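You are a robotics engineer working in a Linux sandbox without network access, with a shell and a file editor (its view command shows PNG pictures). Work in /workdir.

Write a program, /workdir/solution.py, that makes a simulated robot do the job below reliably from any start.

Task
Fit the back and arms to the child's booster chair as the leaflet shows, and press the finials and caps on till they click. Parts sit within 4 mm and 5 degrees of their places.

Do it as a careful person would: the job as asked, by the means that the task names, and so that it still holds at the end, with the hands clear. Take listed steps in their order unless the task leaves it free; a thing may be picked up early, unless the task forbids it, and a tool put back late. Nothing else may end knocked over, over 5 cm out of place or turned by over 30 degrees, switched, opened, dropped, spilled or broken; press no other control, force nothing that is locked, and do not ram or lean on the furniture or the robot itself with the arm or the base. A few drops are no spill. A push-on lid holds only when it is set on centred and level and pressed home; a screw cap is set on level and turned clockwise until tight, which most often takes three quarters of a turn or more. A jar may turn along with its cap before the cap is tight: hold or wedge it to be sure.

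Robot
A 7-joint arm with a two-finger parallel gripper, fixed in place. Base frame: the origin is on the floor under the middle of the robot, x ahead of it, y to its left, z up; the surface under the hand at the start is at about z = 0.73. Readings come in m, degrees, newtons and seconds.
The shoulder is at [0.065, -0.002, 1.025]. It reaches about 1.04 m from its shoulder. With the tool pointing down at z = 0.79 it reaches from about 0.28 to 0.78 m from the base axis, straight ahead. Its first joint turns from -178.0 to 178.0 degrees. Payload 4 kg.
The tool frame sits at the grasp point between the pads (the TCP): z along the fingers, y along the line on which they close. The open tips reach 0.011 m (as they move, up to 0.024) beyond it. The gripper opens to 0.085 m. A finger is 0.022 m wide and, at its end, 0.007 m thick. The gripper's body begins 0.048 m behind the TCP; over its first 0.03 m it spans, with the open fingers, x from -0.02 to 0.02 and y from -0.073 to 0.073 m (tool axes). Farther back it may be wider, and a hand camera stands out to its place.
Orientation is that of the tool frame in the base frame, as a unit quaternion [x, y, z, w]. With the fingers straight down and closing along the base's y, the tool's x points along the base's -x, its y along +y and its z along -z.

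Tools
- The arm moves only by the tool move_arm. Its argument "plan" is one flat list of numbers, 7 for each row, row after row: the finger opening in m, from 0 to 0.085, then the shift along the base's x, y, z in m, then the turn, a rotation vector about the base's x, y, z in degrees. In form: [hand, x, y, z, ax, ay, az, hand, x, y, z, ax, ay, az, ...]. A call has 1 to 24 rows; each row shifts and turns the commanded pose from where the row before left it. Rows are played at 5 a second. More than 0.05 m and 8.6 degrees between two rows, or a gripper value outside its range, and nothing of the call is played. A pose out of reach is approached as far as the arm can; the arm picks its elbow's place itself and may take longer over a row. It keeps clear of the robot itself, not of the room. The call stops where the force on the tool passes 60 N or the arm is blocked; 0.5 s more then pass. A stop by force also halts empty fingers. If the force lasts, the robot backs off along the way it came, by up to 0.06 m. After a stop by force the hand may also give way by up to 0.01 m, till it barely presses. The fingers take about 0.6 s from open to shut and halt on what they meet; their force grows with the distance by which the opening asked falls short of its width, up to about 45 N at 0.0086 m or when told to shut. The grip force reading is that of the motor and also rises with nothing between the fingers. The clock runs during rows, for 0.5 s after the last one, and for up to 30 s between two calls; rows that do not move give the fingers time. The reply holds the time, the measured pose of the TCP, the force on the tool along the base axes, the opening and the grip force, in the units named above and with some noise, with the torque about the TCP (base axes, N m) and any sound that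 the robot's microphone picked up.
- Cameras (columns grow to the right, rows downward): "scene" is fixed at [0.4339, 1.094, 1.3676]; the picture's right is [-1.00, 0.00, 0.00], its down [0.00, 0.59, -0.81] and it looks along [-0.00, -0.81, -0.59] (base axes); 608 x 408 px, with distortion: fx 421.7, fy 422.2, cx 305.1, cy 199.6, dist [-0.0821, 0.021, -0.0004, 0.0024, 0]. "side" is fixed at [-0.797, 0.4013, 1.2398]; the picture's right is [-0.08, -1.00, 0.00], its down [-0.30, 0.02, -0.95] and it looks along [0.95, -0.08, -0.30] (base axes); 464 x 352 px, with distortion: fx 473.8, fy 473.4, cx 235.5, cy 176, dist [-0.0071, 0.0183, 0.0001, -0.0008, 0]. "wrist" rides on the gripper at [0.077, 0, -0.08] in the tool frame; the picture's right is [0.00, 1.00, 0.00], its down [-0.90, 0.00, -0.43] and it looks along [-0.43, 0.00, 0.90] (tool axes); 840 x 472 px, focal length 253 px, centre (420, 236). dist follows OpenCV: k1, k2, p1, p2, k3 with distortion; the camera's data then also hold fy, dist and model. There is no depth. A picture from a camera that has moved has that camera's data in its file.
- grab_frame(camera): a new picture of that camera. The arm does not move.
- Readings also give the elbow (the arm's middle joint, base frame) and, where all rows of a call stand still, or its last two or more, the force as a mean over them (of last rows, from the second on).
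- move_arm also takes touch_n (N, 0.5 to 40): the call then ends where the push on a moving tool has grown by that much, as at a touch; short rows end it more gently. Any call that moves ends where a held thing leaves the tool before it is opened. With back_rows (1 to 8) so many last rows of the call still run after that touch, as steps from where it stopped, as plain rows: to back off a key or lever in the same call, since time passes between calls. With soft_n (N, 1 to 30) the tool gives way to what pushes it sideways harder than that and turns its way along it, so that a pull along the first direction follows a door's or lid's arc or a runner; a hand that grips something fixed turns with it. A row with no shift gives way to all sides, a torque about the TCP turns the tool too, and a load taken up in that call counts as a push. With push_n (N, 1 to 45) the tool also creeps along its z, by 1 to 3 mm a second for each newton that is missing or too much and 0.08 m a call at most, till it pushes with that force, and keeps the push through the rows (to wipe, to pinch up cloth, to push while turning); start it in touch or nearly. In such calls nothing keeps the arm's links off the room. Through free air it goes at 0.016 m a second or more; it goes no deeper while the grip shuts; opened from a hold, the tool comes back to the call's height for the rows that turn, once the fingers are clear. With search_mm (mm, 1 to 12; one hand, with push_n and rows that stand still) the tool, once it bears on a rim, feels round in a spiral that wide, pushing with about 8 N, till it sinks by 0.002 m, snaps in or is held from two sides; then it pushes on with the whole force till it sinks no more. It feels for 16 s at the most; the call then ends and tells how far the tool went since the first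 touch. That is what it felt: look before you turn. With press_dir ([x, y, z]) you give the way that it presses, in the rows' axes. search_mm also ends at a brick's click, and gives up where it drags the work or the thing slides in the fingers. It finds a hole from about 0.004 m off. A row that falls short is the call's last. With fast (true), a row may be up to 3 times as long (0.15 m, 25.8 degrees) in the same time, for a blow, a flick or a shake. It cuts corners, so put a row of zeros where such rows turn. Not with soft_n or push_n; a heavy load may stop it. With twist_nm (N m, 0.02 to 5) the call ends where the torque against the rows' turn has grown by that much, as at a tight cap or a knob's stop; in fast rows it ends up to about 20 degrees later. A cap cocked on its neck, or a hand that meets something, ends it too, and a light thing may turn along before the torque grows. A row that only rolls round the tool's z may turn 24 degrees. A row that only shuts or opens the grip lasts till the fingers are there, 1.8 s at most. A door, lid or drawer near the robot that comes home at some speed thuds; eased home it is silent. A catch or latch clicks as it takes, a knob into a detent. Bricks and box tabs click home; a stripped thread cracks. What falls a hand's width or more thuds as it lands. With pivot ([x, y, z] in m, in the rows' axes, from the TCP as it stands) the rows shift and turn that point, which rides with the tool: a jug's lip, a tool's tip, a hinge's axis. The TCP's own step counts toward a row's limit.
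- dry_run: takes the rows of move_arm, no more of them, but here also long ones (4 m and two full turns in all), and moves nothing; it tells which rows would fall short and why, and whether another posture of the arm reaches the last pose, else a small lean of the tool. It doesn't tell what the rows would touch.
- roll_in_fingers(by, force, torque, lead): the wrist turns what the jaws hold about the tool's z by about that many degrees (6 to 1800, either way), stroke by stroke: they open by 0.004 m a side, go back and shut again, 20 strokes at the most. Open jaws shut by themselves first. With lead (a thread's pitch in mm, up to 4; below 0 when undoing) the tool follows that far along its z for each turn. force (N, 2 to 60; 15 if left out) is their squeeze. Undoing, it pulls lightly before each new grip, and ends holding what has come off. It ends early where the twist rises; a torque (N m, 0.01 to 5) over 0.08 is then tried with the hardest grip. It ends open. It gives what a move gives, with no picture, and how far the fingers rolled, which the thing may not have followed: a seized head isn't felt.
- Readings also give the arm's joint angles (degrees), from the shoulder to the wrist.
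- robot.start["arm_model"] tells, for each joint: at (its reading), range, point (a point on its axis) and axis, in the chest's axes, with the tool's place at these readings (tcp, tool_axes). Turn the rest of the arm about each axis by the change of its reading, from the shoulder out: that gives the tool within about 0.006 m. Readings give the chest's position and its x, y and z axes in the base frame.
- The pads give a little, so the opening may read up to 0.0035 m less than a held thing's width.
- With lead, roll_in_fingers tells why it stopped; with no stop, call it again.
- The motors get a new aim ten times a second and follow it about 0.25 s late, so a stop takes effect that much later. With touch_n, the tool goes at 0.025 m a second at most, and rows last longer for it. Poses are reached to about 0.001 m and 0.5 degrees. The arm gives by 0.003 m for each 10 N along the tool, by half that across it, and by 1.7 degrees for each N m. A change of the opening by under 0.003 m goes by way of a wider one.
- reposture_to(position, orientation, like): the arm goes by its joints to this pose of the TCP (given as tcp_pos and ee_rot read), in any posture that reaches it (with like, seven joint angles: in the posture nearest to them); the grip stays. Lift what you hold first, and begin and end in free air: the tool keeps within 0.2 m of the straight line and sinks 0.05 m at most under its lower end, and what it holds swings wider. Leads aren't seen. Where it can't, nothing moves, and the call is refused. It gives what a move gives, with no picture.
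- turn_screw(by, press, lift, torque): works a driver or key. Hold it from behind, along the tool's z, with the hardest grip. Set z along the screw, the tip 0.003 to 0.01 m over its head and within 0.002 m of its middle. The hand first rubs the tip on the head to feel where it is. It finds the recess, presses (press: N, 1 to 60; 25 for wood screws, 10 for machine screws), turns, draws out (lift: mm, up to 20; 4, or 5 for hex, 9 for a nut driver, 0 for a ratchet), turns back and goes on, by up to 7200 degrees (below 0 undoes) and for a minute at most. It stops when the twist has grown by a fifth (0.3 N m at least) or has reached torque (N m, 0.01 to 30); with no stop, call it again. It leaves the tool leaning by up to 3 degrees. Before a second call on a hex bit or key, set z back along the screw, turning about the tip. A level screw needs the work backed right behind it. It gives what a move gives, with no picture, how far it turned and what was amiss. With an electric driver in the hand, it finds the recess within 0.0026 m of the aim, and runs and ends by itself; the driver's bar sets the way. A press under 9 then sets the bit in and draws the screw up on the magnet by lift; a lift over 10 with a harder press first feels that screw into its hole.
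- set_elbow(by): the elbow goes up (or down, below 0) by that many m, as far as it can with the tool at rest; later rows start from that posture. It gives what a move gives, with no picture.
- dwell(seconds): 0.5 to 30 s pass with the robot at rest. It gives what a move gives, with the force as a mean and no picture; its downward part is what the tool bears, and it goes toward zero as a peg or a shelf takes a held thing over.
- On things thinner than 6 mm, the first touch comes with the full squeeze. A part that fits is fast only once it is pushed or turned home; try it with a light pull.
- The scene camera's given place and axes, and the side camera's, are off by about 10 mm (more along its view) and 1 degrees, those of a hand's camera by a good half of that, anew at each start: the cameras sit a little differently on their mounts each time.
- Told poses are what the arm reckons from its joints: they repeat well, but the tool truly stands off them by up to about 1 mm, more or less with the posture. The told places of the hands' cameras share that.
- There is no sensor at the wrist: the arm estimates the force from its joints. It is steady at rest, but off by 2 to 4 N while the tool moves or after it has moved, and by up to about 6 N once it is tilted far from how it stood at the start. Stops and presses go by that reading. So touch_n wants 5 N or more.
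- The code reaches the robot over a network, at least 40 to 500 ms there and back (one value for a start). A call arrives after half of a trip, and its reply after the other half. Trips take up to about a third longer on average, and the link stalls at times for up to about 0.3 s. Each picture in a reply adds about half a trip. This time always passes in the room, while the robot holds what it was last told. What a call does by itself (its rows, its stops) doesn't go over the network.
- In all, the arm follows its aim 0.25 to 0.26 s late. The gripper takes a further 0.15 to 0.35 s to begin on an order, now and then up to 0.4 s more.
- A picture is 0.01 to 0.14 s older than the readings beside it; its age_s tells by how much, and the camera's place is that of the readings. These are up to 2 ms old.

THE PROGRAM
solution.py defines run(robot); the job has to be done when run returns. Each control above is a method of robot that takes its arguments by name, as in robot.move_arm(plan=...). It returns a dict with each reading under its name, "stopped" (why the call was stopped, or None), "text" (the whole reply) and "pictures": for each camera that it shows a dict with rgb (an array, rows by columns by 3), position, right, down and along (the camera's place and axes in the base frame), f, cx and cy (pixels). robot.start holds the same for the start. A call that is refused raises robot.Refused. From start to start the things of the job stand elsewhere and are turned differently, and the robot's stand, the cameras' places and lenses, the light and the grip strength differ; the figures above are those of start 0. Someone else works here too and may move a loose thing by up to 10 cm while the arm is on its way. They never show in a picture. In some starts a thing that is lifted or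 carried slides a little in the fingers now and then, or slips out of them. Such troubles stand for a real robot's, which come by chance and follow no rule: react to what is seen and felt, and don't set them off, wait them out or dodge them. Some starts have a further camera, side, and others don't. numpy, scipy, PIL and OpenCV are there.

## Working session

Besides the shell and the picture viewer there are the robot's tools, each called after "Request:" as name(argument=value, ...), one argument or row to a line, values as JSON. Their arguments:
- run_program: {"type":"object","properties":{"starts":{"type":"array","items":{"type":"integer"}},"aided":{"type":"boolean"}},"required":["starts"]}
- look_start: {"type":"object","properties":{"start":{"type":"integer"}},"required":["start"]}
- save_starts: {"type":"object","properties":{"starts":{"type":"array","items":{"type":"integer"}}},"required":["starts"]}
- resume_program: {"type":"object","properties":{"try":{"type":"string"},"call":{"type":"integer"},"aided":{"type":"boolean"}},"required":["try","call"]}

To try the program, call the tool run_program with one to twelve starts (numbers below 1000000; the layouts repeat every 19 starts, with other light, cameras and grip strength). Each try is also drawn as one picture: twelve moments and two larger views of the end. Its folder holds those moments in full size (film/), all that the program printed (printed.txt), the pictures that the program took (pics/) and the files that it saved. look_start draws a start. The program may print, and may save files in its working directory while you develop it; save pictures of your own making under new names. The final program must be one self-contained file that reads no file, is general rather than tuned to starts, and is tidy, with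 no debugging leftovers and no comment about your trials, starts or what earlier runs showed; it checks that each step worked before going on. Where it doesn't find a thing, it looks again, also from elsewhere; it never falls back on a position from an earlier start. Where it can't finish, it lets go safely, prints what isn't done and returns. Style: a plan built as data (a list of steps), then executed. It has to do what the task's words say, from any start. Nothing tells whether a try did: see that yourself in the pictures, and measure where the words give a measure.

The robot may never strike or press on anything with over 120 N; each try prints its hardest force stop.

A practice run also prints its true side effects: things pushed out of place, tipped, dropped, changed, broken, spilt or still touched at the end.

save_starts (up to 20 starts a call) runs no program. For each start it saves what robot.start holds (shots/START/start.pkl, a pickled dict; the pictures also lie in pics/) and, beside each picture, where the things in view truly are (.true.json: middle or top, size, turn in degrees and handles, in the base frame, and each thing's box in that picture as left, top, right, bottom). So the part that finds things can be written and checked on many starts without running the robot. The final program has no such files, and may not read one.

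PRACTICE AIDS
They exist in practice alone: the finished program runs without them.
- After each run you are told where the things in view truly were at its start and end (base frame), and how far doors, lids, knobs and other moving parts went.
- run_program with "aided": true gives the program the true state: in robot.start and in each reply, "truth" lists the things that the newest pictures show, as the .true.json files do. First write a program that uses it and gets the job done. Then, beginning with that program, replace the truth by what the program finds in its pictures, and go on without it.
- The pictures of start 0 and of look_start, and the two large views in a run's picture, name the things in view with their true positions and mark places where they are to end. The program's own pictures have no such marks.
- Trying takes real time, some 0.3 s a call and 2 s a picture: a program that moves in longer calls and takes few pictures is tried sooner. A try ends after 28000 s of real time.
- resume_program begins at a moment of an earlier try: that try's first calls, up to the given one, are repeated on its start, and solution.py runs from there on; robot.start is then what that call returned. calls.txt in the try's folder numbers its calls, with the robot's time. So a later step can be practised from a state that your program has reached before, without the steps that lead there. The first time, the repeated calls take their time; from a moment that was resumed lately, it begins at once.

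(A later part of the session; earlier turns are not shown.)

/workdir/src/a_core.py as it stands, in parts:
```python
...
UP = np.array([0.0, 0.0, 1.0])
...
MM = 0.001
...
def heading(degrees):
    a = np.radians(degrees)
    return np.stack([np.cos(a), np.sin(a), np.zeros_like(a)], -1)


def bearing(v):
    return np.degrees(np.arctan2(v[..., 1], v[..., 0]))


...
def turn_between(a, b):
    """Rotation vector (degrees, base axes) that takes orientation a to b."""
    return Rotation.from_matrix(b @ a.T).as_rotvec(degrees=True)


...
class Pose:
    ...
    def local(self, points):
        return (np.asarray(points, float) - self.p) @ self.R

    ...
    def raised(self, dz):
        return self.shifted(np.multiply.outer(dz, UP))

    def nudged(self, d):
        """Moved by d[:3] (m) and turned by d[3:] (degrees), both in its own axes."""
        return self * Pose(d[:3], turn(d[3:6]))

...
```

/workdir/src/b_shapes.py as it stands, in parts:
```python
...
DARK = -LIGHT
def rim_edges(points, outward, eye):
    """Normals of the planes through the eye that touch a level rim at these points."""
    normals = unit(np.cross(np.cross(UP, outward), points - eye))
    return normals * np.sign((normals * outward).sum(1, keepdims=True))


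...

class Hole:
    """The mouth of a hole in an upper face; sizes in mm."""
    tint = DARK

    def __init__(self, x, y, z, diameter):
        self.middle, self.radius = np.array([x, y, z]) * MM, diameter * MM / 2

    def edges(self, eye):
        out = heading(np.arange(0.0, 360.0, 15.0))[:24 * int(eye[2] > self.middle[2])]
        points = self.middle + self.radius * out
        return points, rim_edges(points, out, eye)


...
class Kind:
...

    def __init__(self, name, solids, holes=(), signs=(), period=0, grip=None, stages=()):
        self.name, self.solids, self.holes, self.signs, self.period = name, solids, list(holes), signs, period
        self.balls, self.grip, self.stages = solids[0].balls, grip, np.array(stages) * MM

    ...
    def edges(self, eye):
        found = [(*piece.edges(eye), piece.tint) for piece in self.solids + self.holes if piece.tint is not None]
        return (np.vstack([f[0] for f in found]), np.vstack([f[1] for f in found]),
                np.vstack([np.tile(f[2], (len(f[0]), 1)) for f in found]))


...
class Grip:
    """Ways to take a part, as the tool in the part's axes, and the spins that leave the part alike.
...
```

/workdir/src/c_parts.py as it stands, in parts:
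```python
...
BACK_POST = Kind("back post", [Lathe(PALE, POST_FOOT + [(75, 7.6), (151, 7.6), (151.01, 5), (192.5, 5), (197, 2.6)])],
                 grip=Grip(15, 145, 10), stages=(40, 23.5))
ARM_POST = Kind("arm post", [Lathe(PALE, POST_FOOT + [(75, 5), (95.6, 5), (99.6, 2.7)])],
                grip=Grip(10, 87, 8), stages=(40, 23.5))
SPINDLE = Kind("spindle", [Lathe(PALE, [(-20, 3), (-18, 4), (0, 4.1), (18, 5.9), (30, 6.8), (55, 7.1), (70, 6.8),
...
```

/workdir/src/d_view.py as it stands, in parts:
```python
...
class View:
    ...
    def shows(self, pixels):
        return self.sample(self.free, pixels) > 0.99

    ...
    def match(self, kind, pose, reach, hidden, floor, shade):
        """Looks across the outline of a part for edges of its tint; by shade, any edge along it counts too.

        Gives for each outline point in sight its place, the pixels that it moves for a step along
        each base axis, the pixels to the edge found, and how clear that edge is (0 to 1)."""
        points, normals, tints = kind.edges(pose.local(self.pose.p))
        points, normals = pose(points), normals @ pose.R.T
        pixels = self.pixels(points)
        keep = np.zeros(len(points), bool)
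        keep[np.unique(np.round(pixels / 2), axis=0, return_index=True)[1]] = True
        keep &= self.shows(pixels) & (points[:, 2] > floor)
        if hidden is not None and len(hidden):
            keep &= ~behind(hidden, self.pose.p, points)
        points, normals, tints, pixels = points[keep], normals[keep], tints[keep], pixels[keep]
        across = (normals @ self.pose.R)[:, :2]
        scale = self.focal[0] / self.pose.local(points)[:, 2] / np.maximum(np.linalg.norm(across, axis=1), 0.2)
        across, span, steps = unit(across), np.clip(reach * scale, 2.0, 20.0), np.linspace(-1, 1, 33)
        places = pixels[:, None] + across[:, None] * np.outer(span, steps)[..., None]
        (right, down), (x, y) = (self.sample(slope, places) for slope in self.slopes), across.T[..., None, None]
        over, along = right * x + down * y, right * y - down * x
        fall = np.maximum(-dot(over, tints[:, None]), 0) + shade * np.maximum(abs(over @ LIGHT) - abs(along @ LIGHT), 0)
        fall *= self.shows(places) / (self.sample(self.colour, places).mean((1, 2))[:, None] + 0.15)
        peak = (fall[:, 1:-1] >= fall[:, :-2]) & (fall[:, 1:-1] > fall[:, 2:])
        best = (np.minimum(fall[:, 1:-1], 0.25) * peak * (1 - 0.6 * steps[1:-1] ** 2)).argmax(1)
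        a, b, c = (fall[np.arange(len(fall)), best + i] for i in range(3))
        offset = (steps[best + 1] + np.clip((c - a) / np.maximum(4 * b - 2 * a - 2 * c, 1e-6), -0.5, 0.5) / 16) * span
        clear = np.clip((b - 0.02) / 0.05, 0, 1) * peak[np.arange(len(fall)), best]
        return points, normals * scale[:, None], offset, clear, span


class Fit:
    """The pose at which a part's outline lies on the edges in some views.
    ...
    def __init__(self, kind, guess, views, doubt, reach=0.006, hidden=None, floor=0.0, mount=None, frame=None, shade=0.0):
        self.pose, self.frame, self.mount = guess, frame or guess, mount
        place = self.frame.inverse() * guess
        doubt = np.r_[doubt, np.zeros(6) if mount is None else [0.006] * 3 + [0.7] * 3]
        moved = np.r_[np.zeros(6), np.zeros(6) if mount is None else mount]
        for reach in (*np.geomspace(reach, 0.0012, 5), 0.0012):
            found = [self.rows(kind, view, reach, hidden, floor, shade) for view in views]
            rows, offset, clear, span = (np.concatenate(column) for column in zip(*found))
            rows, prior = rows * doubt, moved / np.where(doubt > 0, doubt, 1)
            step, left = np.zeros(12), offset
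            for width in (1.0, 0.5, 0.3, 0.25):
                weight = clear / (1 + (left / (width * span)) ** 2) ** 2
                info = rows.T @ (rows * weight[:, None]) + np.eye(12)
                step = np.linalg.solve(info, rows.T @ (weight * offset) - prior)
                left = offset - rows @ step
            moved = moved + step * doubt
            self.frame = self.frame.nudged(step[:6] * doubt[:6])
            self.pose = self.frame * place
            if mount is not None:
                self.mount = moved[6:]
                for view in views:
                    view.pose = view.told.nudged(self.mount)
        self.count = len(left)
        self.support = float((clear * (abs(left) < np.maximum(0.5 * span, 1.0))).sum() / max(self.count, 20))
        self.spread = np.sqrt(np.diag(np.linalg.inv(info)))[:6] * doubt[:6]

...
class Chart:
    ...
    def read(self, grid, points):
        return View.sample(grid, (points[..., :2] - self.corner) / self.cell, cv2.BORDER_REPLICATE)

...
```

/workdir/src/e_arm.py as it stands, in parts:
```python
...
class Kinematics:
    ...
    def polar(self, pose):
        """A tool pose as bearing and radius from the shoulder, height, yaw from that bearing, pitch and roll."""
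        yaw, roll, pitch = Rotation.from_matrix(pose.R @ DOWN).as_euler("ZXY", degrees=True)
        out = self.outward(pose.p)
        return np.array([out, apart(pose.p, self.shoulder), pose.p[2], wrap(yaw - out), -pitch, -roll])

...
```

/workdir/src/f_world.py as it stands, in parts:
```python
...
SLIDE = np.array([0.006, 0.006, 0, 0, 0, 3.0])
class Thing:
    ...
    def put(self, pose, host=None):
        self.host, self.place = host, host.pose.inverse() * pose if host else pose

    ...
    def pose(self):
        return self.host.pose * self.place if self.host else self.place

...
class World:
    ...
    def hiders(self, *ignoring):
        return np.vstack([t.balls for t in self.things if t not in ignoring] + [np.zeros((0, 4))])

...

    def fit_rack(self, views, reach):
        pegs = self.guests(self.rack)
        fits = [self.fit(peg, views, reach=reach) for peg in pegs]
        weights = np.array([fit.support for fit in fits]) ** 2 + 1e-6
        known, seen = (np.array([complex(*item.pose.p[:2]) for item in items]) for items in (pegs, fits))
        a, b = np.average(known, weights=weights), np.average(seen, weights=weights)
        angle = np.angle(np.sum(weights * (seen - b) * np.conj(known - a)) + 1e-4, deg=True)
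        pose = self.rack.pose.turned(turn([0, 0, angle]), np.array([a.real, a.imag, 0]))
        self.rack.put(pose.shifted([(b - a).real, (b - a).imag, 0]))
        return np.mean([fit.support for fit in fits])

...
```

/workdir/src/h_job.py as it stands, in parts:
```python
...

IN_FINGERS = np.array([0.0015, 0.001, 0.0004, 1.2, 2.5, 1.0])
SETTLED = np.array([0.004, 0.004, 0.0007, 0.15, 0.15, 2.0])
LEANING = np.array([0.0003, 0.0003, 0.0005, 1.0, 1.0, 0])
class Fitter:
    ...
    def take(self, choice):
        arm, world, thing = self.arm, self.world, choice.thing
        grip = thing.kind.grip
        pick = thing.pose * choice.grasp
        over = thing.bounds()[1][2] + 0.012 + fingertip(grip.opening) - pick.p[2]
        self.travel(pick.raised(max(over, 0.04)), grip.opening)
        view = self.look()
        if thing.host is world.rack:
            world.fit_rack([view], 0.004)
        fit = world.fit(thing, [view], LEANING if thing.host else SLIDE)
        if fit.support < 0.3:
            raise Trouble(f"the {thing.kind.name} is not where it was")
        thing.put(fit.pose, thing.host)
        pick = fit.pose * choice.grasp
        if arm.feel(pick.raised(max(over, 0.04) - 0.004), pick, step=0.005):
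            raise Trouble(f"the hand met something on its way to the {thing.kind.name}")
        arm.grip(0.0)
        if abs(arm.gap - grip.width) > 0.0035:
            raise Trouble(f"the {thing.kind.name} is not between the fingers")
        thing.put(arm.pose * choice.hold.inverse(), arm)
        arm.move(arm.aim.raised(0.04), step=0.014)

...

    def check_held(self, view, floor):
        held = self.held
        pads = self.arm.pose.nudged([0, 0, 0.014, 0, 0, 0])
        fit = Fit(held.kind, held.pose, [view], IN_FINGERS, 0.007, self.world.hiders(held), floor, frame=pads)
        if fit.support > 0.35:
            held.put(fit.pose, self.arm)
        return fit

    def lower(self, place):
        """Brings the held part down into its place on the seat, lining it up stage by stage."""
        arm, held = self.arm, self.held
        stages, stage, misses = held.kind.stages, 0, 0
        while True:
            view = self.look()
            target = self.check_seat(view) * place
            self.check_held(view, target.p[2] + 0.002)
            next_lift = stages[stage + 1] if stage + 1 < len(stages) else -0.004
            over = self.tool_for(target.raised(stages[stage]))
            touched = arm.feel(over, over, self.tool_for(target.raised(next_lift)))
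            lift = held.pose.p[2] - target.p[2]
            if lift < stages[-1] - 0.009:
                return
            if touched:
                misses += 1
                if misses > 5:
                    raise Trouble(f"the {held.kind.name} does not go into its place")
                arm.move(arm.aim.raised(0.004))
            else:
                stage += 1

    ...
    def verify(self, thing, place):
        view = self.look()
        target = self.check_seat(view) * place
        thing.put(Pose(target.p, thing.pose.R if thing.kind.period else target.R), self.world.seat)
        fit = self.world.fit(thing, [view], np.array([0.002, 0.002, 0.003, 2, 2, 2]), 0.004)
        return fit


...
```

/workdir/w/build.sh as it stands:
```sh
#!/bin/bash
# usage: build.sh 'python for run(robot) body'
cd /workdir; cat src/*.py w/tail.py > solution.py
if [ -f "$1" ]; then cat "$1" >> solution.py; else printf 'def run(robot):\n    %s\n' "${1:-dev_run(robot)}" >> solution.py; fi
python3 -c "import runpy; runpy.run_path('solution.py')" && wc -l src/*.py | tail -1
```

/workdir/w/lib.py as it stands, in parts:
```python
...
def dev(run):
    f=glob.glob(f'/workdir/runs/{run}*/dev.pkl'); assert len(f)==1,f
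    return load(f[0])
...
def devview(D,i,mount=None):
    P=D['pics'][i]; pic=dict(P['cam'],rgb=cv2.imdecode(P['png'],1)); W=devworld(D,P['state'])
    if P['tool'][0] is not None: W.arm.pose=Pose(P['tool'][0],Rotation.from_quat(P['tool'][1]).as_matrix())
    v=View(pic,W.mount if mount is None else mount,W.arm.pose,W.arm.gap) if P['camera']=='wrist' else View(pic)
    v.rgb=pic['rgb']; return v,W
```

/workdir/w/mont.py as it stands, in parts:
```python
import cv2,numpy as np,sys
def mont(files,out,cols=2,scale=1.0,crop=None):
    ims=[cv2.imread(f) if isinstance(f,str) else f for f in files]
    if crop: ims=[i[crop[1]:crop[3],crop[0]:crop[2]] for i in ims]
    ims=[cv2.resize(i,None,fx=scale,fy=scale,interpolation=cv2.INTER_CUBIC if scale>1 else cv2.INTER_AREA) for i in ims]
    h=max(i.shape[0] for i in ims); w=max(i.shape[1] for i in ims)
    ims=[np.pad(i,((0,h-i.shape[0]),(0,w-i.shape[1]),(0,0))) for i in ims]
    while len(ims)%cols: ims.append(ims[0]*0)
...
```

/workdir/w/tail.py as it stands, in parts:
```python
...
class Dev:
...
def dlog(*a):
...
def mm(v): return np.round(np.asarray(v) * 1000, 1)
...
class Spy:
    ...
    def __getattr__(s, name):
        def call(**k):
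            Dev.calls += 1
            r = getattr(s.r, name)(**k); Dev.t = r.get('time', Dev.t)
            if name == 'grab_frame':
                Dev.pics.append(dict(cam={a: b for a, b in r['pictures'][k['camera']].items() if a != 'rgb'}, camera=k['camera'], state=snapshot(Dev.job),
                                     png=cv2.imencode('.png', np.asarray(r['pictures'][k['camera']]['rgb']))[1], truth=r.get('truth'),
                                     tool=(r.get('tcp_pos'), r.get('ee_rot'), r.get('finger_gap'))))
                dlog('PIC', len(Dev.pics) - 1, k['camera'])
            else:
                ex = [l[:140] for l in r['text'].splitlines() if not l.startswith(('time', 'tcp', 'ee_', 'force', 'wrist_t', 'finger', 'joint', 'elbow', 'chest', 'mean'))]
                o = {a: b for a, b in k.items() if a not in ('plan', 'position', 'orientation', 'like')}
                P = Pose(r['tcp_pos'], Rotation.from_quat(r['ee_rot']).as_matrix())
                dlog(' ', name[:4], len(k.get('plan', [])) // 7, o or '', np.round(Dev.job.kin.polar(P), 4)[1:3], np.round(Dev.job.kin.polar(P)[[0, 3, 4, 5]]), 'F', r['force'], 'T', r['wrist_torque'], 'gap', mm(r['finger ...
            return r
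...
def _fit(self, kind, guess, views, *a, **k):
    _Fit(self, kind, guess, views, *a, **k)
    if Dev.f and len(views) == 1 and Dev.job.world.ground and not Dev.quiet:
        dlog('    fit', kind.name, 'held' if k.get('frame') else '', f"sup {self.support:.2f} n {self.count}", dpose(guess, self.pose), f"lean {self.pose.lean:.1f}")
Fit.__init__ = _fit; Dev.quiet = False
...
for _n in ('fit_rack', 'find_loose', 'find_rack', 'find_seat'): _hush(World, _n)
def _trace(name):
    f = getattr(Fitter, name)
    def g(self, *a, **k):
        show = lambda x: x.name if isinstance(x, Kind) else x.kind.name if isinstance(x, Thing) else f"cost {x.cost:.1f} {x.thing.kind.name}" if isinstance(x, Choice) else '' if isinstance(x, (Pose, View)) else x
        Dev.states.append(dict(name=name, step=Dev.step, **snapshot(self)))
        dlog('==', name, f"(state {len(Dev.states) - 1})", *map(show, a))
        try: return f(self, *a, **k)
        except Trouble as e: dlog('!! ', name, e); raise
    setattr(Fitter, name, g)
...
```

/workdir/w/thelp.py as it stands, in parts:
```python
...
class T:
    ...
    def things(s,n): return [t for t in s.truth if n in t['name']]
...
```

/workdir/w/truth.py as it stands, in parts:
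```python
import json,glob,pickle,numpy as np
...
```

View /workdir/w/a.png

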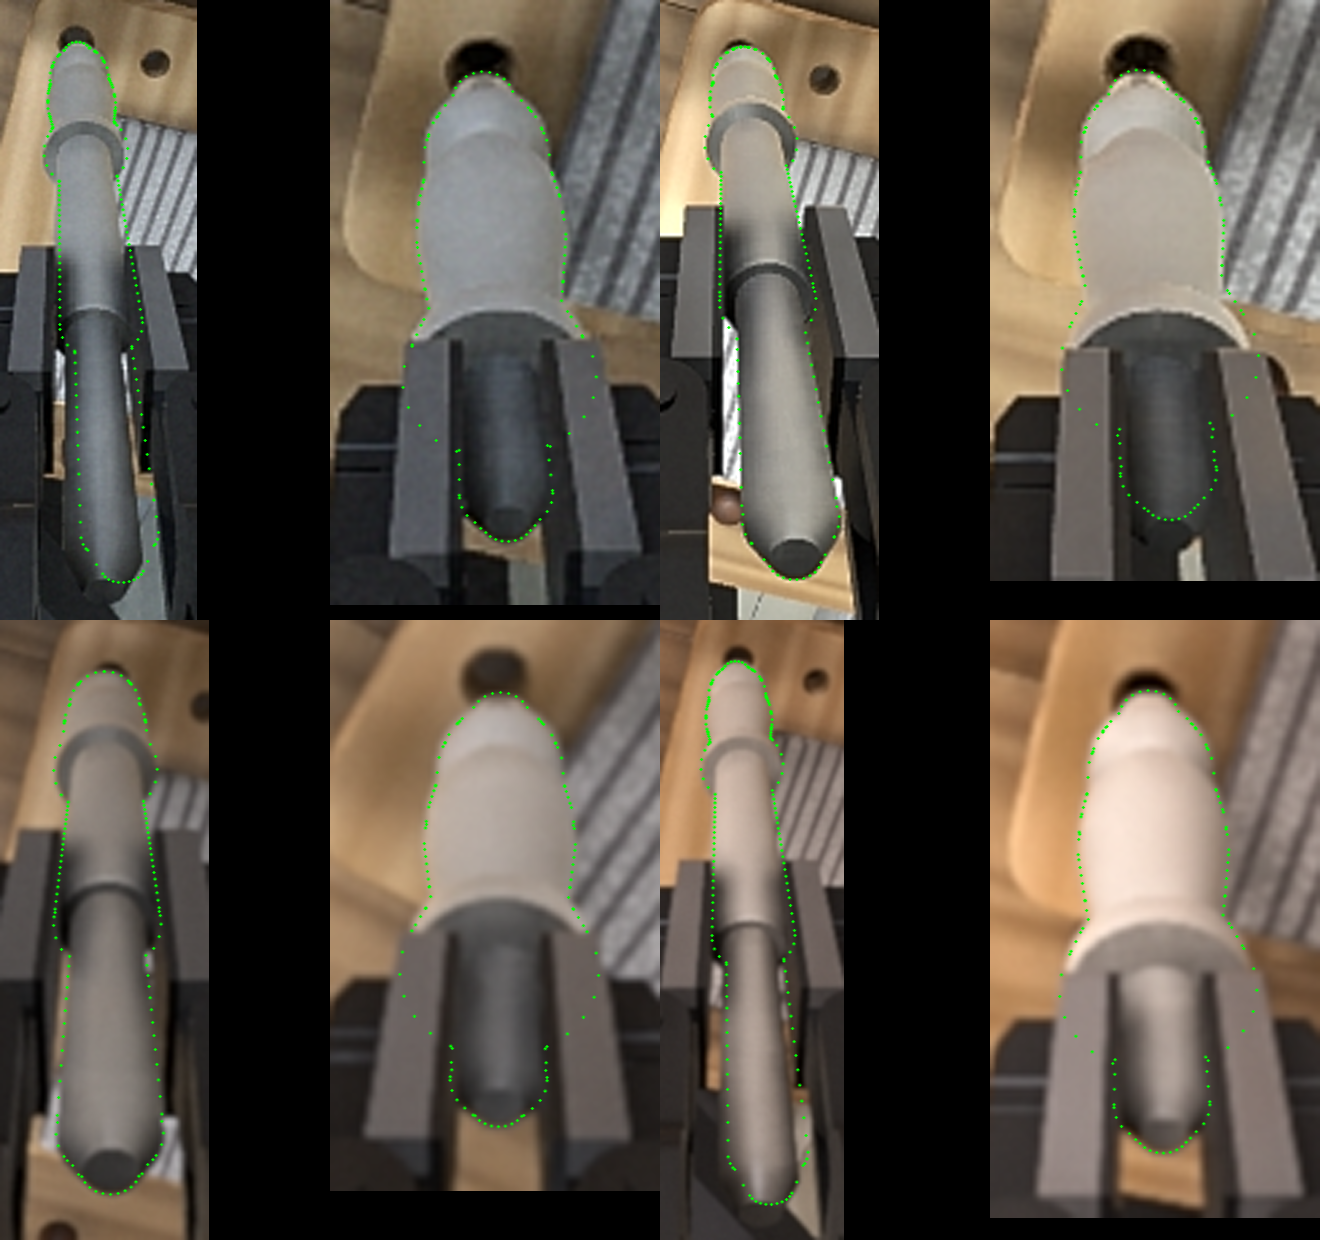

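```bash
cd /workdir
python3 - <<'E'
p='src/b_shapes.py'; s=open(p).read()
s=s.replace('''class Hole:
    """The mouth of a hole in an upper face; sizes in mm."""
    tint = DARK
''','''class Shoulder:
    """The near rim of a step on a turned part, which shows by its shading alone; sizes in mm."""
    tint = np.zeros(3)

    def __init__(self, z, radius):
        self.z, self.radius = z * MM, radius * MM

    def edges(self, eye):
        out = heading(np.arange(-70.0, 71.0, 10.0) + bearing(eye))[:15 * int(eye[2] > self.z)]
        points = self.z * UP + self.radius * out
        return points, rim_edges(points, out, eye)


class Hole:
    """The mouth of a hole in an upper face; sizes in mm."""
    tint = DARK
''')
s=s.replace("def __init__(self, name, solids, holes=(),","def __init__(self, name, solids, marks=(),").replace("self.name, self.solids, self.holes, self.signs, self.period = name, solids, list(holes)","self.name, self.solids, self.marks, self.signs, self.period = name, solids, list(marks)").replace("self.solids + self.holes","self.solids + self.marks")
open(p,'w').write(s)
p='src/c_parts.py'; s=open(p).read()
s=s.replace("                 grip=Grip(15,","                 [Shoulder(75, 11.9), Shoulder(151, 7.6)], grip=Grip(15,")
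s=s.replace("                grip=Grip(10,","                [Shoulder(75, 11.9)], grip=Grip(10,")
open(p,'w').write(s)
p='src/d_view.py'; s=open(p).read()
s=s.replace("keep &= self.shows(pixels) & (points[:, 2] > floor)","keep &= self.shows(pixels) & (points[:, 2] > floor) & (tints.any(1) | (shade > 0))")
open(p,'w').write(s)
E
cd w; cat > t3.py <<'E'
from lib import *
ims=[]
for run in ('015_start9','016_start9','016_start14','016_start2','016_start4'):
  D=dev(run); seen=set()
  for i in range(5,len(D['pics'])):
    v,W=devview(D,i); t=W.held
    if not t or W.things.index(t) in seen: continue
    seen.add(W.things.index(t))
    pads=W.arm.pose.nudged([0,0,.014,0,0,0]); out=[]; t0=time.time()
    for sl in (-4,0,4,8,12,16):
        f=Fit(t.kind,t.pose.raised(-sl*MM),[v],np.array([.0012,.0012,.0015,1.2,2.5,1]),.005,W.hiders(t),.778,frame=pads,shade=.5)
        out.append((f.support,sl+(pads.local(f.frame.p)*1000)[2],f))
    b=max(out,key=lambda o:o[0])[2]
    print(run[4:],i,t.kind.name[:8],*[f"{a:.2f}/{z:4.1f}" for a,z,f in out],'pads',(pads.local(b.frame.p)*1000).round(1),f"{time.time()-t0:.2f}")
E
python3 t3.py
```

```text
start9 6 back pos 0.79/ 0.7 0.61/ 2.0 0.59/ 3.8 0.58/ 5.0 0.53/ 8.7 0.52/14.6 pads [-0.3 -1.1  4.7] 0.16
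start9 10 back pos 0.77/ 0.5 0.62/ 2.8 0.70/ 4.5 0.72/ 5.6 0.63/10.5 0.61/14.9 pads [ 0.3 -1.1  4.5] 0.17
start9 14 arm post 0.82/-2.8 0.73/ 0.4 0.76/ 2.3 0.72/ 7.1 0.61/ 9.6 0.49/14.4 pads [ 1.4 -1.   1.2] 0.14
start9 18 arm post 0.87/-3.3 0.88/ 0.3 0.87/ 2.3 0.76/ 4.3 0.46/11.7 0.44/15.6 pads [ 0.5 -0.1  0.3] 0.14
start9 22 armrest 0.78/ 0.1 0.79/ 1.5 0.80/ 1.8 0.73/ 2.4 0.69/ 2.9 0.39/12.5 pads [ 1.3 -0.9 -2.2] 0.06
start9 28 armrest 0.70/-1.2 0.64/ 0.4 0.67/ 2.0 0.63/ 2.8 0.66/ 6.7 0.43/ 9.7 pads [-0.2 -0.5  2.8] 0.06
start9 7 back pos 0.49/-0.4 0.52/ 1.6 0.57/ 2.7 0.50/ 6.9 0.51/ 8.5 0.49/15.5 pads [-1.2  0.2 -1.3] 0.18
start9 11 back pos 0.80/-3.1 0.64/ 1.4 0.66/ 2.5 0.67/ 5.5 0.57/12.4 0.56/15.2 pads [-0.2 -0.6  0.9] 0.17
start9 15 arm post 0.83/-3.3 0.80/-0.1 0.76/ 1.6 0.69/ 6.3 0.51/11.2 0.53/16.1 pads [ 0.4 -0.2  0.7] 0.15
start9 19 arm post 0.51/-2.5 0.52/-0.8 0.78/ 6.7 0.80/ 9.5 0.78/12.4 0.71/14.9 pads [ 1.5 -0.6  1.5] 0.14
start14 7 back pos 0.75/-0.1 0.83/ 1.2 0.83/ 1.9 0.73/ 5.2 0.62/ 7.3 0.42/15.6 pads [-1.4 -0.5 -2.1] 0.18
start14 11 back pos 0.68/-0.5 0.71/ 1.4 0.82/ 2.9 0.88/ 4.1 0.87/ 4.7 0.59/12.5 pads [-1.8 -0.3 -3.9] 0.18
start14 15 arm post 0.74/-3.2 0.70/-0.8 0.72/ 1.7 0.62/ 6.2 0.47/11.7 0.43/15.8 pads [ 0.7 -0.2  0.8] 0.15
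start14 19 arm post 0.75/-2.3 0.78/ 0.5 0.78/ 2.2 0.70/ 3.9 0.55/11.6 0.47/15.3 pads [-1.4 -0.8 -1.8] 0.14
start14 24 armrest 0.56/-4.4 0.62/-1.9 0.86/ 0.8 0.47/ 6.2 0.46/ 7.3 0.46/11.6 pads [-0.5 -0.5 -3.2] 0.06
start14 30 armrest 0.60/-1.5 0.75/ 1.0 0.75/ 2.1 0.75/ 2.7 0.54/ 5.6 0.51/10.2 pads [ 0.8 -0.6  1. ] 0.07
start2 7 back pos 0.54/-2.7 0.70/ 0.6 0.81/ 2.4 0.78/ 3.2 0.59/ 8.2 0.45/15.9 pads [-1.8  0.2 -1.6] 0.17
start2 11 back pos 0.65/-1.9 0.57/ 1.7 0.61/ 3.1 0.62/ 4.2 0.51/10.6 0.50/12.9 pads [-0.7  0.2  2.1] 0.18
start2 15 arm post 0.69/-2.6 0.69/-0.0 0.59/ 4.7 0.59/ 7.1 0.59/ 9.3 0.28/16.0 pads [ 0.  -0.3 -0. ] 0.14
start2 19 arm post 0.79/-3.4 0.83/-0.1 0.81/ 1.7 0.56/ 8.9 0.54/11.2 0.40/15.6 pads [ 0.1  0.  -0.1] 0.14
start2 23 armrest 0.74/-3.6 0.80/ 1.3 0.77/ 3.6 0.75/ 3.9 0.75/ 4.2 0.64/10.4 pads [0.3 0.4 1.3] 0.06
start2 29 armrest 0.79/ 0.0 0.73/ 1.0 0.70/ 1.9 0.65/ 4.3 0.44/ 8.0 0.40/13.5 pads [ 1.2 -0.6  4. ] 0.05
start4 7 back pos 0.57/ 0.4 0.62/ 1.1 0.59/ 2.4 0.58/ 6.0 0.54/11.9 0.54/14.6 pads [0.8 0.1 1.1] 0.17
start4 11 back pos 0.59/-1.5 0.73/ 0.8 0.69/ 4.8 0.64/ 7.0 0.67/ 8.1 0.64/ 9.7 pads [ 0.2 -0.2  0.8] 0.14
start4 15 arm post 0.54/-4.1 0.77/ 1.4 0.74/ 3.2 0.67/ 7.8 0.67/ 9.8 0.54/15.6 pads [ 1.  -0.1  1.4] 0.12
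start4 19 arm post 0.82/-1.2 0.81/ 0.7 0.76/ 2.4 0.70/ 4.2 0.47/11.6 0.41/14.7 pads [2.6 0.5 2.8] 0.12
start4 24 armrest 0.73/ 1.3 0.73/ 1.4 0.73/ 1.6 0.70/ 5.3 0.65/ 8.6 0.58/13.6 pads [ 0.9 -0.1 -2.4] 0.05
```

```bash
cd /workdir
python3 - <<'E'
p='src/d_view.py'; s=open(p).read()
s=s.replace('''        self.count = len(left)
        self.support = float((clear * (abs(left) < np.maximum(0.5 * span, 1.0))).sum() / max(self.count, 20))
''','''        self.count, found = len(left), clear * (abs(left) < np.maximum(0.5 * span, 1.0))
        self.support = found.sum() / max(self.count, 20)
        self.ends = found @ upright / (upright.sum() + 2)
''')
s=s.replace('''            rows, prior = rows * doubt,''','''            upright = np.minimum(abs(rows[:, :3] @ self.frame.R[2]) * MM, 1.0) ** 2
            rows, prior = rows * doubt,''')
open(p,'w').write(s)
E
cd w; cat > t3.py <<'E'
from lib import *
ims=[]
for run in ('015_start9','016_start9','016_start14','016_start2','016_start4'):
  D=dev(run); seen=set()
  for i in range(5,len(D['pics'])):
    v,W=devview(D,i); t=W.held
    if not t or W.things.index(t) in seen: continue
    seen.add(W.things.index(t))
    pads=W.arm.pose.nudged([0,0,.014,0,0,0]); out=[]; t0=time.time()
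    for sl in range(-12,19,3):
        f=Fit(t.kind,t.pose.raised(-sl*MM),[v],np.array([.0006,.0012,.0008,1.2,2.5,1]),.004,W.hiders(t),.778,frame=pads,shade=.5)
        out.append((f.ends,sl+(pads.local(f.frame.p)*1000)[2],f))
    b=max(out,key=lambda o:o[0]+o[2].support)
    print(run[4:],i,t.kind.name[:8],*[f"{a*100:2.0f}/{f.support*100:2.0f}" for a,z,f in out],'z %.1f'%b[1],(pads.local(b[2].frame.p)*1000).round(1))
E
python3 t3.py
```

```text
start9 6 back pos 10/49  8/48 45/57 40/55 58/59 60/65 55/60 23/53 30/59 20/57 12/55 z 3.2 [-0.  -0.   0.2]
start9 10 back pos 16/58 10/59 49/73 49/77 39/61 44/64 39/71 31/68 17/61 28/63 16/58 z -1.0 [ 0.9 -1.1  2. ]
start9 14 arm post 19/56 21/61 17/65 67/80 76/79 44/63 54/75 21/55 26/54  9/48 13/49 z 0.2 [ 0.  -1.2  0.2]
start9 18 arm post 17/56 14/65 31/69 44/76 79/90 42/79 13/68 13/56 22/45 13/42  4/31 z 0.2 [0.1 0.  0.2]
start9 22 armrest 44/63 49/63 43/62 56/76 55/76 66/77 45/65 39/53 37/49 27/35 22/29 z 2.0 [ 0.7 -0.9 -1. ]
start9 28 armrest 40/54 37/53 38/57 62/68 50/62 55/63 48/69 44/64 46/63 27/36 25/29 z -1.6 [ 0.3 -0.5  1.4]
start9 7 back pos 17/59 17/59 37/54 46/63 42/55 49/60 27/52 23/50 36/61 26/49 25/46 z 2.5 [-0.3  0.4 -0.5]
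start9 11 back pos  7/54 23/71 52/74 56/78 41/62 31/66 33/69 15/57 22/57 26/59 15/49 z -3.0 [-0.2 -0.6 -0. ]
start9 15 arm post 19/51 16/61 53/82 63/81 51/80 17/73 36/69 16/55 14/51 10/46 11/41 z -2.8 [ 0.1 -0.3  0.2]
start9 19 arm post  6/34  6/35  6/33 44/51 38/51  6/43 21/59 36/68 43/77 54/76 33/62 z 14.5 [-0.3 -0.3 -0.5]
start14 7 back pos 29/59 24/60 60/41 67/60 85/78 91/81 35/58 36/57 36/59  5/50  2/47 z 1.5 [-1.  -0.5 -1.5]
start14 11 back pos  5/55 11/59 30/56 65/69 63/71 76/78 89/85 52/68 46/72  8/58  8/55 z 3.4 [-1.3 -0.3 -2.6]
start14 15 arm post 29/47 13/51  9/55 52/71 33/74 19/71 35/65 14/55 11/50  9/49 10/44 z -2.6 [ 0.3 -0.4  0.4]
start14 19 arm post 13/51 10/53 19/60 46/75 67/76 78/80 10/61 16/61 22/56  7/41  9/39 z 1.7 [-0.9 -0.7 -1.3]
start14 24 armrest 34/49 36/49 50/58 50/58 91/89 70/82 30/46 25/44 27/40 18/34 20/39 z 0.1 [ 0.2 -0.6  0.1]
start14 30 armrest 32/39 28/38 34/45 51/61 64/74 69/76 53/66 36/46 42/50 32/40 31/40 z 2.0 [-0.4 -0.7 -1. ]
start2 7 back pos 25/35 31/53 87/47 70/51 77/61 85/73 87/77 36/57  5/46 10/49  7/46 z 2.8 [-1.8  0.2 -3.2]
start2 11 back pos 21/62 51/53 40/55 49/59 41/57 45/59 36/58 24/50 21/48 12/44 17/49 z -2.7 [-0.2  0.2  0.3]
start2 15 arm post 16/45 13/54 28/60 55/74 51/69 53/67 37/60 27/57  9/46  9/45  5/24 z -2.5 [0.3 0.7 0.5]
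start2 19 arm post  8/53 37/71 46/70 38/78 52/83 39/78 15/68 34/56 25/51  9/43  9/44 z -0.0 [ 0.1  0.  -0. ]
start2 23 armrest 76/66 79/74 80/75 81/75 82/80 83/76 82/75 50/60 48/59 49/55 19/35 z 0.5 [0.3 0.5 0.5]
start2 29 armrest 37/59 40/59 48/67 59/73 65/72 49/63 42/70 38/65 21/41 18/35 12/20 z 1.1 [ 0.7 -0.5  1.1]
start4 7 back pos 19/53 17/54 42/53 49/58 39/58 44/63 43/58 31/59 25/56 21/52 12/50 z -1.2 [ 0.6 -0.7  1.8]
start4 11 back pos 13/65  9/60 15/60 62/57 69/65 53/53 48/71 49/70 39/69  4/58  5/57 z 0.2 [-0.1 -0.2  0.2]
start4 15 arm post  2/26 11/47 39/57 32/54 59/79 44/76 38/69 39/65 15/60 16/54 12/55 z 0.1 [0.1 0.5 0.1]
start4 19 arm post  9/53 16/51  8/57 54/83 44/78 46/76 17/65 26/59 24/49 14/42 12/38 z -1.7 [1.  0.3 1.3]
start4 24 armrest 29/45 37/52 27/48 44/67 56/73 60/74 49/66 53/66 40/60 50/56 40/45 z 1.6 [ 0.4  0.1 -1.4]
```

```bash
cd /workdir
python3 - <<'E'
p='src/h_job.py'; s=open(p).read()
a=s.index("    def check_held("); b=s.index("    def lower(")
s=s[:a]+'''    def check_held(self, view, floor, slides=()):
        """Puts right how the part sits in the fingers; it may also have slid down by one of these lengths."""
        held, pads = self.held, self.arm.pose.nudged([0, 0, 0.014, 0, 0, 0])
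        fits = [Fit(held.kind, held.pose.raised(-slide), [view], IN_FINGERS * [1, 1, 3 if slide else 1, 1, 1, 1], 0.005,
                    self.world.hiders(held), floor, frame=pads, shade=0.5) for slide in (0, *slides)]
        fit = max(fits, key=lambda fit: fit.support + fit.ends + 0.25 * (fit is fits[0]))
        if fit.support > 0.35:
            held.put(fit.pose, self.arm)
        return fit

'''+s[b:]
s=s.replace("IN_FINGERS = np.array([0.0015, 0.001, 0.0004, 1.2, 2.5, 1.0])","IN_FINGERS = np.array([0.001, 0.001, 0.0004, 1.2, 2.5, 1.0])")
s=s.replace("self.check_held(view, target.p[2] + 0.002)","self.check_held(view, target.p[2] + 0.002, () if stage or misses else np.arange(6, 19, 3) * MM)")
s=s.replace("                misses += 1\n","""                misses += 1
                if lift > stages[-1] and not held.kind.period:
                    held.put(held.pose.raised(stages[-1] - 0.004 - lift), arm)
                    stage = len(stages) - 1
""")
s=s.replace("fit = world.fit(thing, [view], LEANING if thing.host else SLIDE)","fit = world.fit(thing, [view], LEANING if thing.host else SLIDE, shade=0.5 * bool(thing.host))")
s=s.replace("world.fit_rack([view], 0.004)","world.fit_rack([view], 0.004, 0.5)").replace("2, 2, 2]), 0.004)","2, 2, 2]), 0.004, shade=0.5)")
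open(p,'w').write(s)
p='src/f_world.py'; s=open(p).read()
s=s.replace("def fit_rack(self, views, reach):","def fit_rack(self, views, reach, shade=0.0):").replace("self.fit(peg, views, reach=reach)","self.fit(peg, views, reach=reach, shade=shade)")
open(p,'w').write(s)
p='w/tail.py'; s=open(p).read()
s=s.replace("""not Dev.quiet:
        dlog(""","""not Dev.quiet and not k.get('frame'):
        dlog(""")
s=s.replace("def _trace(name):","""_ch = Fitter.check_held
def _check_held(self, *a, **k):
    t = self.held; before = t.pose; fit = _ch(self, *a, **k); pads = self.arm.pose.nudged([0, 0, 0.014, 0, 0, 0]); g = before.local(pads.p)
    dlog('    held', t.kind.name, f"sup {fit.support:.2f} ends {fit.ends:.2f} n {fit.count} pads", mm((t.pose(g) - pads.p) @ pads.R), 'origin', mm((t.pose.p - before.p) @ pads.R), np.round(turn_between(before.R, t.pose.R) @ pads.R, 1), f"lean {t.pose.lean:.1f} z {t.pose.p[2]:.4f}")
    return fit
Fitter.check_held = _check_held
def _trace(name):""")
s=s.replace("np.round(Dev.job.kin.polar(P)[[0, 3, 4, 5]]),","np.round(Dev.job.kin.polar(P)[[0, 3, 4, 5]]).astype(int),").replace("ex = [l[:140] for","ex = [l.replace('the force on the tool changed by as much as was asked', 'TOUCH')[:140] for")
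open(p,'w').write(s)
E
w/build.sh
```

```text
 1192 total
```

Request:
run_program(
  starts=[9,14,2,11],
  aided=true,
)

```text
start 9: the program ran to its end; ended at 104 s after 57 calls; force stops 0; side effects: booster back post1 is still touched; picture: runs/017_start9/film.png
truly, at the start (base frame, m): booster chair seat middle [0.415, 0.397, 0.759], turned -43.0 degrees; chair back post middle [0.627, 0.268, 0.844], turned -45.0 degrees; chair back post middle [0.594, 0.302, 0.844], turned -45.0 degrees; chair arm post middle [0.485, 0.127, 0.795], turned -45.0 degrees; chair arm post middle [0.451, 0.162, 0.795], turned -45.0 degrees; chair spindle middle [0.592, 0.233, 0.826], turned -45.0 degrees; chair spindle middle [0.558, 0.267, 0.826], turned -45.0 degrees; chair spindle middle [0.556, 0.198, 0.826], turned -45.0 degrees; chair spindle middle [0.522, 0.232, 0.826], turned -45.0 degrees; chair spindle middle [0.521, 0.162, 0.826], turned -45.0 degrees; chair armrest middle [0.376, 0.621, 0.736], turned -54.0 degrees; chair armrest middle [0.238, 0.607, 0.736], turned -47.0 degrees; red crest rail middle [0.712, 0.219, 0.747], turned 41.0 degrees; red chair finial middle [0.122, 0.454, 0.741], turned 143.0 degrees; red chair finial middle [0.596, 0.463, 0.741], turned -124.0 degrees; dark armrest cap middle [0.211, 0.485, 0.738], turned 87.0 degrees
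truly, at the end (base frame, m): booster chair seat middle [0.415, 0.397, 0.759], turned -43.0 degrees; chair back post middle [0.399, 0.538, 0.864], turned 6.0 degrees; chair back post middle [0.558, 0.39, 0.884], turned -44.0 degrees; chair arm post middle [0.485, 0.127, 0.795], turned -45.0 degrees; chair arm post middle [0.451, 0.162, 0.795], turned -45.0 degrees; chair spindle middle [0.592, 0.233, 0.826], turned -45.0 degrees; chair spindle middle [0.558, 0.267, 0.826], turned -45.0 degrees; chair spindle middle [0.556, 0.198, 0.826], turned -45.0 degrees; chair spindle middle [0.522, 0.232, 0.826], turned -45.0 degrees; chair spindle middle [0.521, 0.162, 0.826], turned -45.0 degrees; chair armrest middle [0.376, 0.621, 0.736], turned -54.0 degrees; chair armrest middle [0.238, 0.607, 0.736], turned -47.0 degrees; red crest rail middle [0.712, 0.219, 0.747], turned 41.0 degrees; red chair finial middle [0.122, 0.454, 0.741], turned 143.0 degrees; red chair finial middle [0.596, 0.463, 0.741], turned -124.0 degrees; dark armrest cap middle [0.211, 0.485, 0.738], turned 87.0 degrees
failed at step 2 103.5 Trouble('the back post does not go into its place')

start 14: the program ran to its end; ended at 248 s after 119 calls; force stops 0; side effects: booster back post0 is still touched; booster arm1 is still touched; picture: runs/017_start14/film.png
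truly, at the start (base frame, m): booster chair seat middle [0.401, 0.404, 0.759], turned -44.0 degrees; chair back post middle [0.69, 0.325, 0.844], turned -54.0 degrees; chair back post middle [0.662, 0.364, 0.844], turned -54.0 degrees; chair arm post middle [0.528, 0.208, 0.795], turned -54.0 degrees; chair arm post middle [0.5, 0.247, 0.795], turned -54.0 degrees; chair spindle middle [0.65, 0.296, 0.826], turned -54.0 degrees; chair spindle middle [0.622, 0.335, 0.826], turned -54.0 degrees; chair spindle middle [0.609, 0.267, 0.826], turned -54.0 degrees; chair spindle middle [0.581, 0.306, 0.826], turned -54.0 degrees; chair spindle middle [0.569, 0.237, 0.826], turned -54.0 degrees; chair armrest middle [0.259, 0.576, 0.736], turned 134.0 degrees; chair armrest middle [0.438, 0.659, 0.736], turned -133.0 degrees; red crest rail middle [0.637, 0.171, 0.747], turned -134.0 degrees; red chair finial middle [0.42, 0.158, 0.741], turned 175.0 degrees; red chair finial middle [0.131, 0.439, 0.741], turned 173.0 degrees; dark armrest cap middle [0.485, 0.075, 0.738], turned -179.0 degrees
truly, at the end (base frame, m): booster chair seat middle [0.401, 0.404, 0.759], turned -44.0 degrees; chair back post middle [0.549, 0.392, 0.884], turned -35.0 degrees; chair back post middle [0.388, 0.545, 0.864], turned 1.0 degrees; chair arm post middle [0.283, 0.437, 0.815], turned -15.0 degrees; chair arm post middle [0.438, 0.287, 0.815], turned -60.0 degrees; chair spindle middle [0.65, 0.296, 0.826], turned -54.0 degrees; chair spindle middle [0.622, 0.335, 0.826], turned -54.0 degrees; chair spindle middle [0.609, 0.267, 0.826], turned -54.0 degrees; chair spindle middle [0.581, 0.306, 0.826], turned -54.0 degrees; chair spindle middle [0.569, 0.237, 0.826], turned -54.0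 degrees; chair armrest middle [0.331, 0.486, 0.857], turned -44.0 degrees; chair armrest middle [0.49, 0.335, 0.921], turned -46.0 degrees; red crest rail middle [0.637, 0.171, 0.747], turned -134.0 degrees; red chair finial middle [0.42, 0.158, 0.741], turned 175.0 degrees; red chair finial middle [0.131, 0.439, 0.741], turned 173.0 degrees; dark armrest cap middle [0.485, 0.075, 0.738], turned -179.0 degrees
failed at step 6 247.6 Trouble('the armrest does not go into its place')

start 2: the program ran to its end; ended at 280 s after 151 calls; force stops 0; side effects: none; picture: runs/017_start2/film.png
truly, at the start (base frame, m): booster chair seat middle [0.34, 0.482, 0.759], turned -45.0 degrees; chair back post middle [0.574, 0.41, 0.844], turned -44.0 degrees; chair back post middle [0.54, 0.443, 0.844], turned -44.0 degrees; chair arm post middle [0.435, 0.266, 0.795], turned -44.0 degrees; chair arm post middle [0.401, 0.3, 0.795], turned -44.0 degrees; chair spindle middle [0.539, 0.374, 0.826], turned -44.0 degrees; chair spindle middle [0.505, 0.407, 0.826], turned -44.0 degrees; chair spindle middle [0.505, 0.338, 0.826], turned -44.0 degrees; chair spindle middle [0.47, 0.371, 0.826], turned -44.0 degrees; chair spindle middle [0.47, 0.302, 0.826], turned -44.0 degrees; chair armrest middle [0.325, 0.713, 0.736], turned -52.0 degrees; chair armrest middle [0.255, 0.757, 0.736], turned -47.0 degrees; red crest rail middle [0.596, 0.294, 0.747], turned 59.0 degrees; red chair finial middle [0.192, 0.58, 0.741], turned 86.0 degrees; red chair finial middle [0.277, 0.279, 0.741], turned -107.0 degrees; dark armrest cap middle [0.434, 0.638, 0.738], turned -125.0 degrees
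truly, at the end (base frame, m): booster chair seat middle [0.34, 0.482, 0.759], turned -45.0 degrees; chair back post middle [0.482, 0.47, 0.864], turned -44.0 degrees; chair back post middle [0.329, 0.623, 0.864], turned 1.0 degrees; chair arm post middle [0.375, 0.364, 0.815], turned -31.0 degrees; chair arm post middle [0.223, 0.517, 0.815], turned -16.0 degrees; chair spindle middle [0.54, 0.374, 0.826], turned -44.0 degrees; chair spindle middle [0.505, 0.407, 0.826], turned -44.0 degrees; chair spindle middle [0.219, 0.417, 0.737], turned 45.0 degrees; chair spindle middle [0.47, 0.371, 0.826], turned -44.0 degrees; chair spindle middle [0.407, 0.547, 0.846], turned -16.0 degrees; chair armrest middle [0.423, 0.412, 0.857], turned -45.0 degrees; chair armrest middle [0.271, 0.566, 0.857], turned -45.0 degrees; red crest rail middle [0.596, 0.294, 0.747], turned 59.0 degrees; red chair finial middle [0.192, 0.58, 0.741], turned 86.0 degrees; red chair finial middle [0.277, 0.279, 0.741], turned -107.0 degrees; dark armrest cap middle [0.434, 0.638, 0.738], turned -125.0 degrees
failed at step 8 279.5 Slipped('the part slipped out of the fingers')

start 11: the program ran to its end; ended at 150 s after 89 calls; force stops 0; side effects: none; picture: runs/017_start11/film.png
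truly, at the start (base frame, m): booster chair seat middle [0.308, 0.466, 0.759], turned -45.0 degrees; chair back post middle [0.589, 0.356, 0.844], turned -48.0 degrees; chair back post middle [0.557, 0.392, 0.844], turned -48.0 degrees; chair arm post middle [0.441, 0.222, 0.795], turned -48.0 degrees; chair arm post middle [0.409, 0.258, 0.795], turned -48.0 degrees; chair spindle middle [0.552, 0.323, 0.826], turned -48.0 degrees; chair spindle middle [0.52, 0.358, 0.826], turned -48.0 degrees; chair spindle middle [0.515, 0.289, 0.826], turned -48.0 degrees; chair spindle middle [0.483, 0.325, 0.826], turned -48.0 degrees; chair spindle middle [0.478, 0.256, 0.826], turned -48.0 degrees; chair armrest middle [0.302, 0.696, 0.736], turned -42.0 degrees; chair armrest middle [0.223, 0.732, 0.736], turned -42.0 degrees; red crest rail middle [0.544, 0.552, 0.747], turned -25.0 degrees; red chair finial middle [0.142, 0.583, 0.741], turned 173.0 degrees; red chair finial middle [0.362, 0.619, 0.741], turned 161.0 degrees; dark armrest cap middle [0.179, 0.365, 0.738], turned -118.0 degrees
truly, at the end (base frame, m): booster chair seat middle [0.308, 0.466, 0.759], turned -45.0 degrees; chair back post middle [0.297, 0.608, 0.864], turned 30.0 degrees; chair back post middle [0.45, 0.455, 0.864], turned -45.0 degrees; chair arm post middle [0.191, 0.502, 0.815], turned -1.0 degrees; chair arm post middle [0.344, 0.349, 0.815], turned -45.0 degrees; chair spindle middle [0.552, 0.323, 0.826], turned -48.0 degrees; chair spindle middle [0.52, 0.358, 0.826], turned -48.0 degrees; chair spindle middle [0.515, 0.289, 0.826], turned -48.0 degrees; chair spindle middle [0.483, 0.325, 0.826], turned -48.0 degrees; chair spindle middle [0.478, 0.256, 0.826], turned -48.0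 degrees; chair armrest middle [0.302, 0.696, 0.736], turned -42.0 degrees; chair armrest middle [0.222, 0.73, 0.736], turned -42.0 degrees; red crest rail middle [0.544, 0.552, 0.747], turned -25.0 degrees; red chair finial middle [0.142, 0.583, 0.741], turned 173.0 degrees; red chair finial middle [0.362, 0.619, 0.741], turned 161.0 degrees; dark armrest cap middle [0.179, 0.365, 0.738], turned -118.0 degrees
failed at step 5 150.3 Slipped('the part slipped out of the fingers')
```

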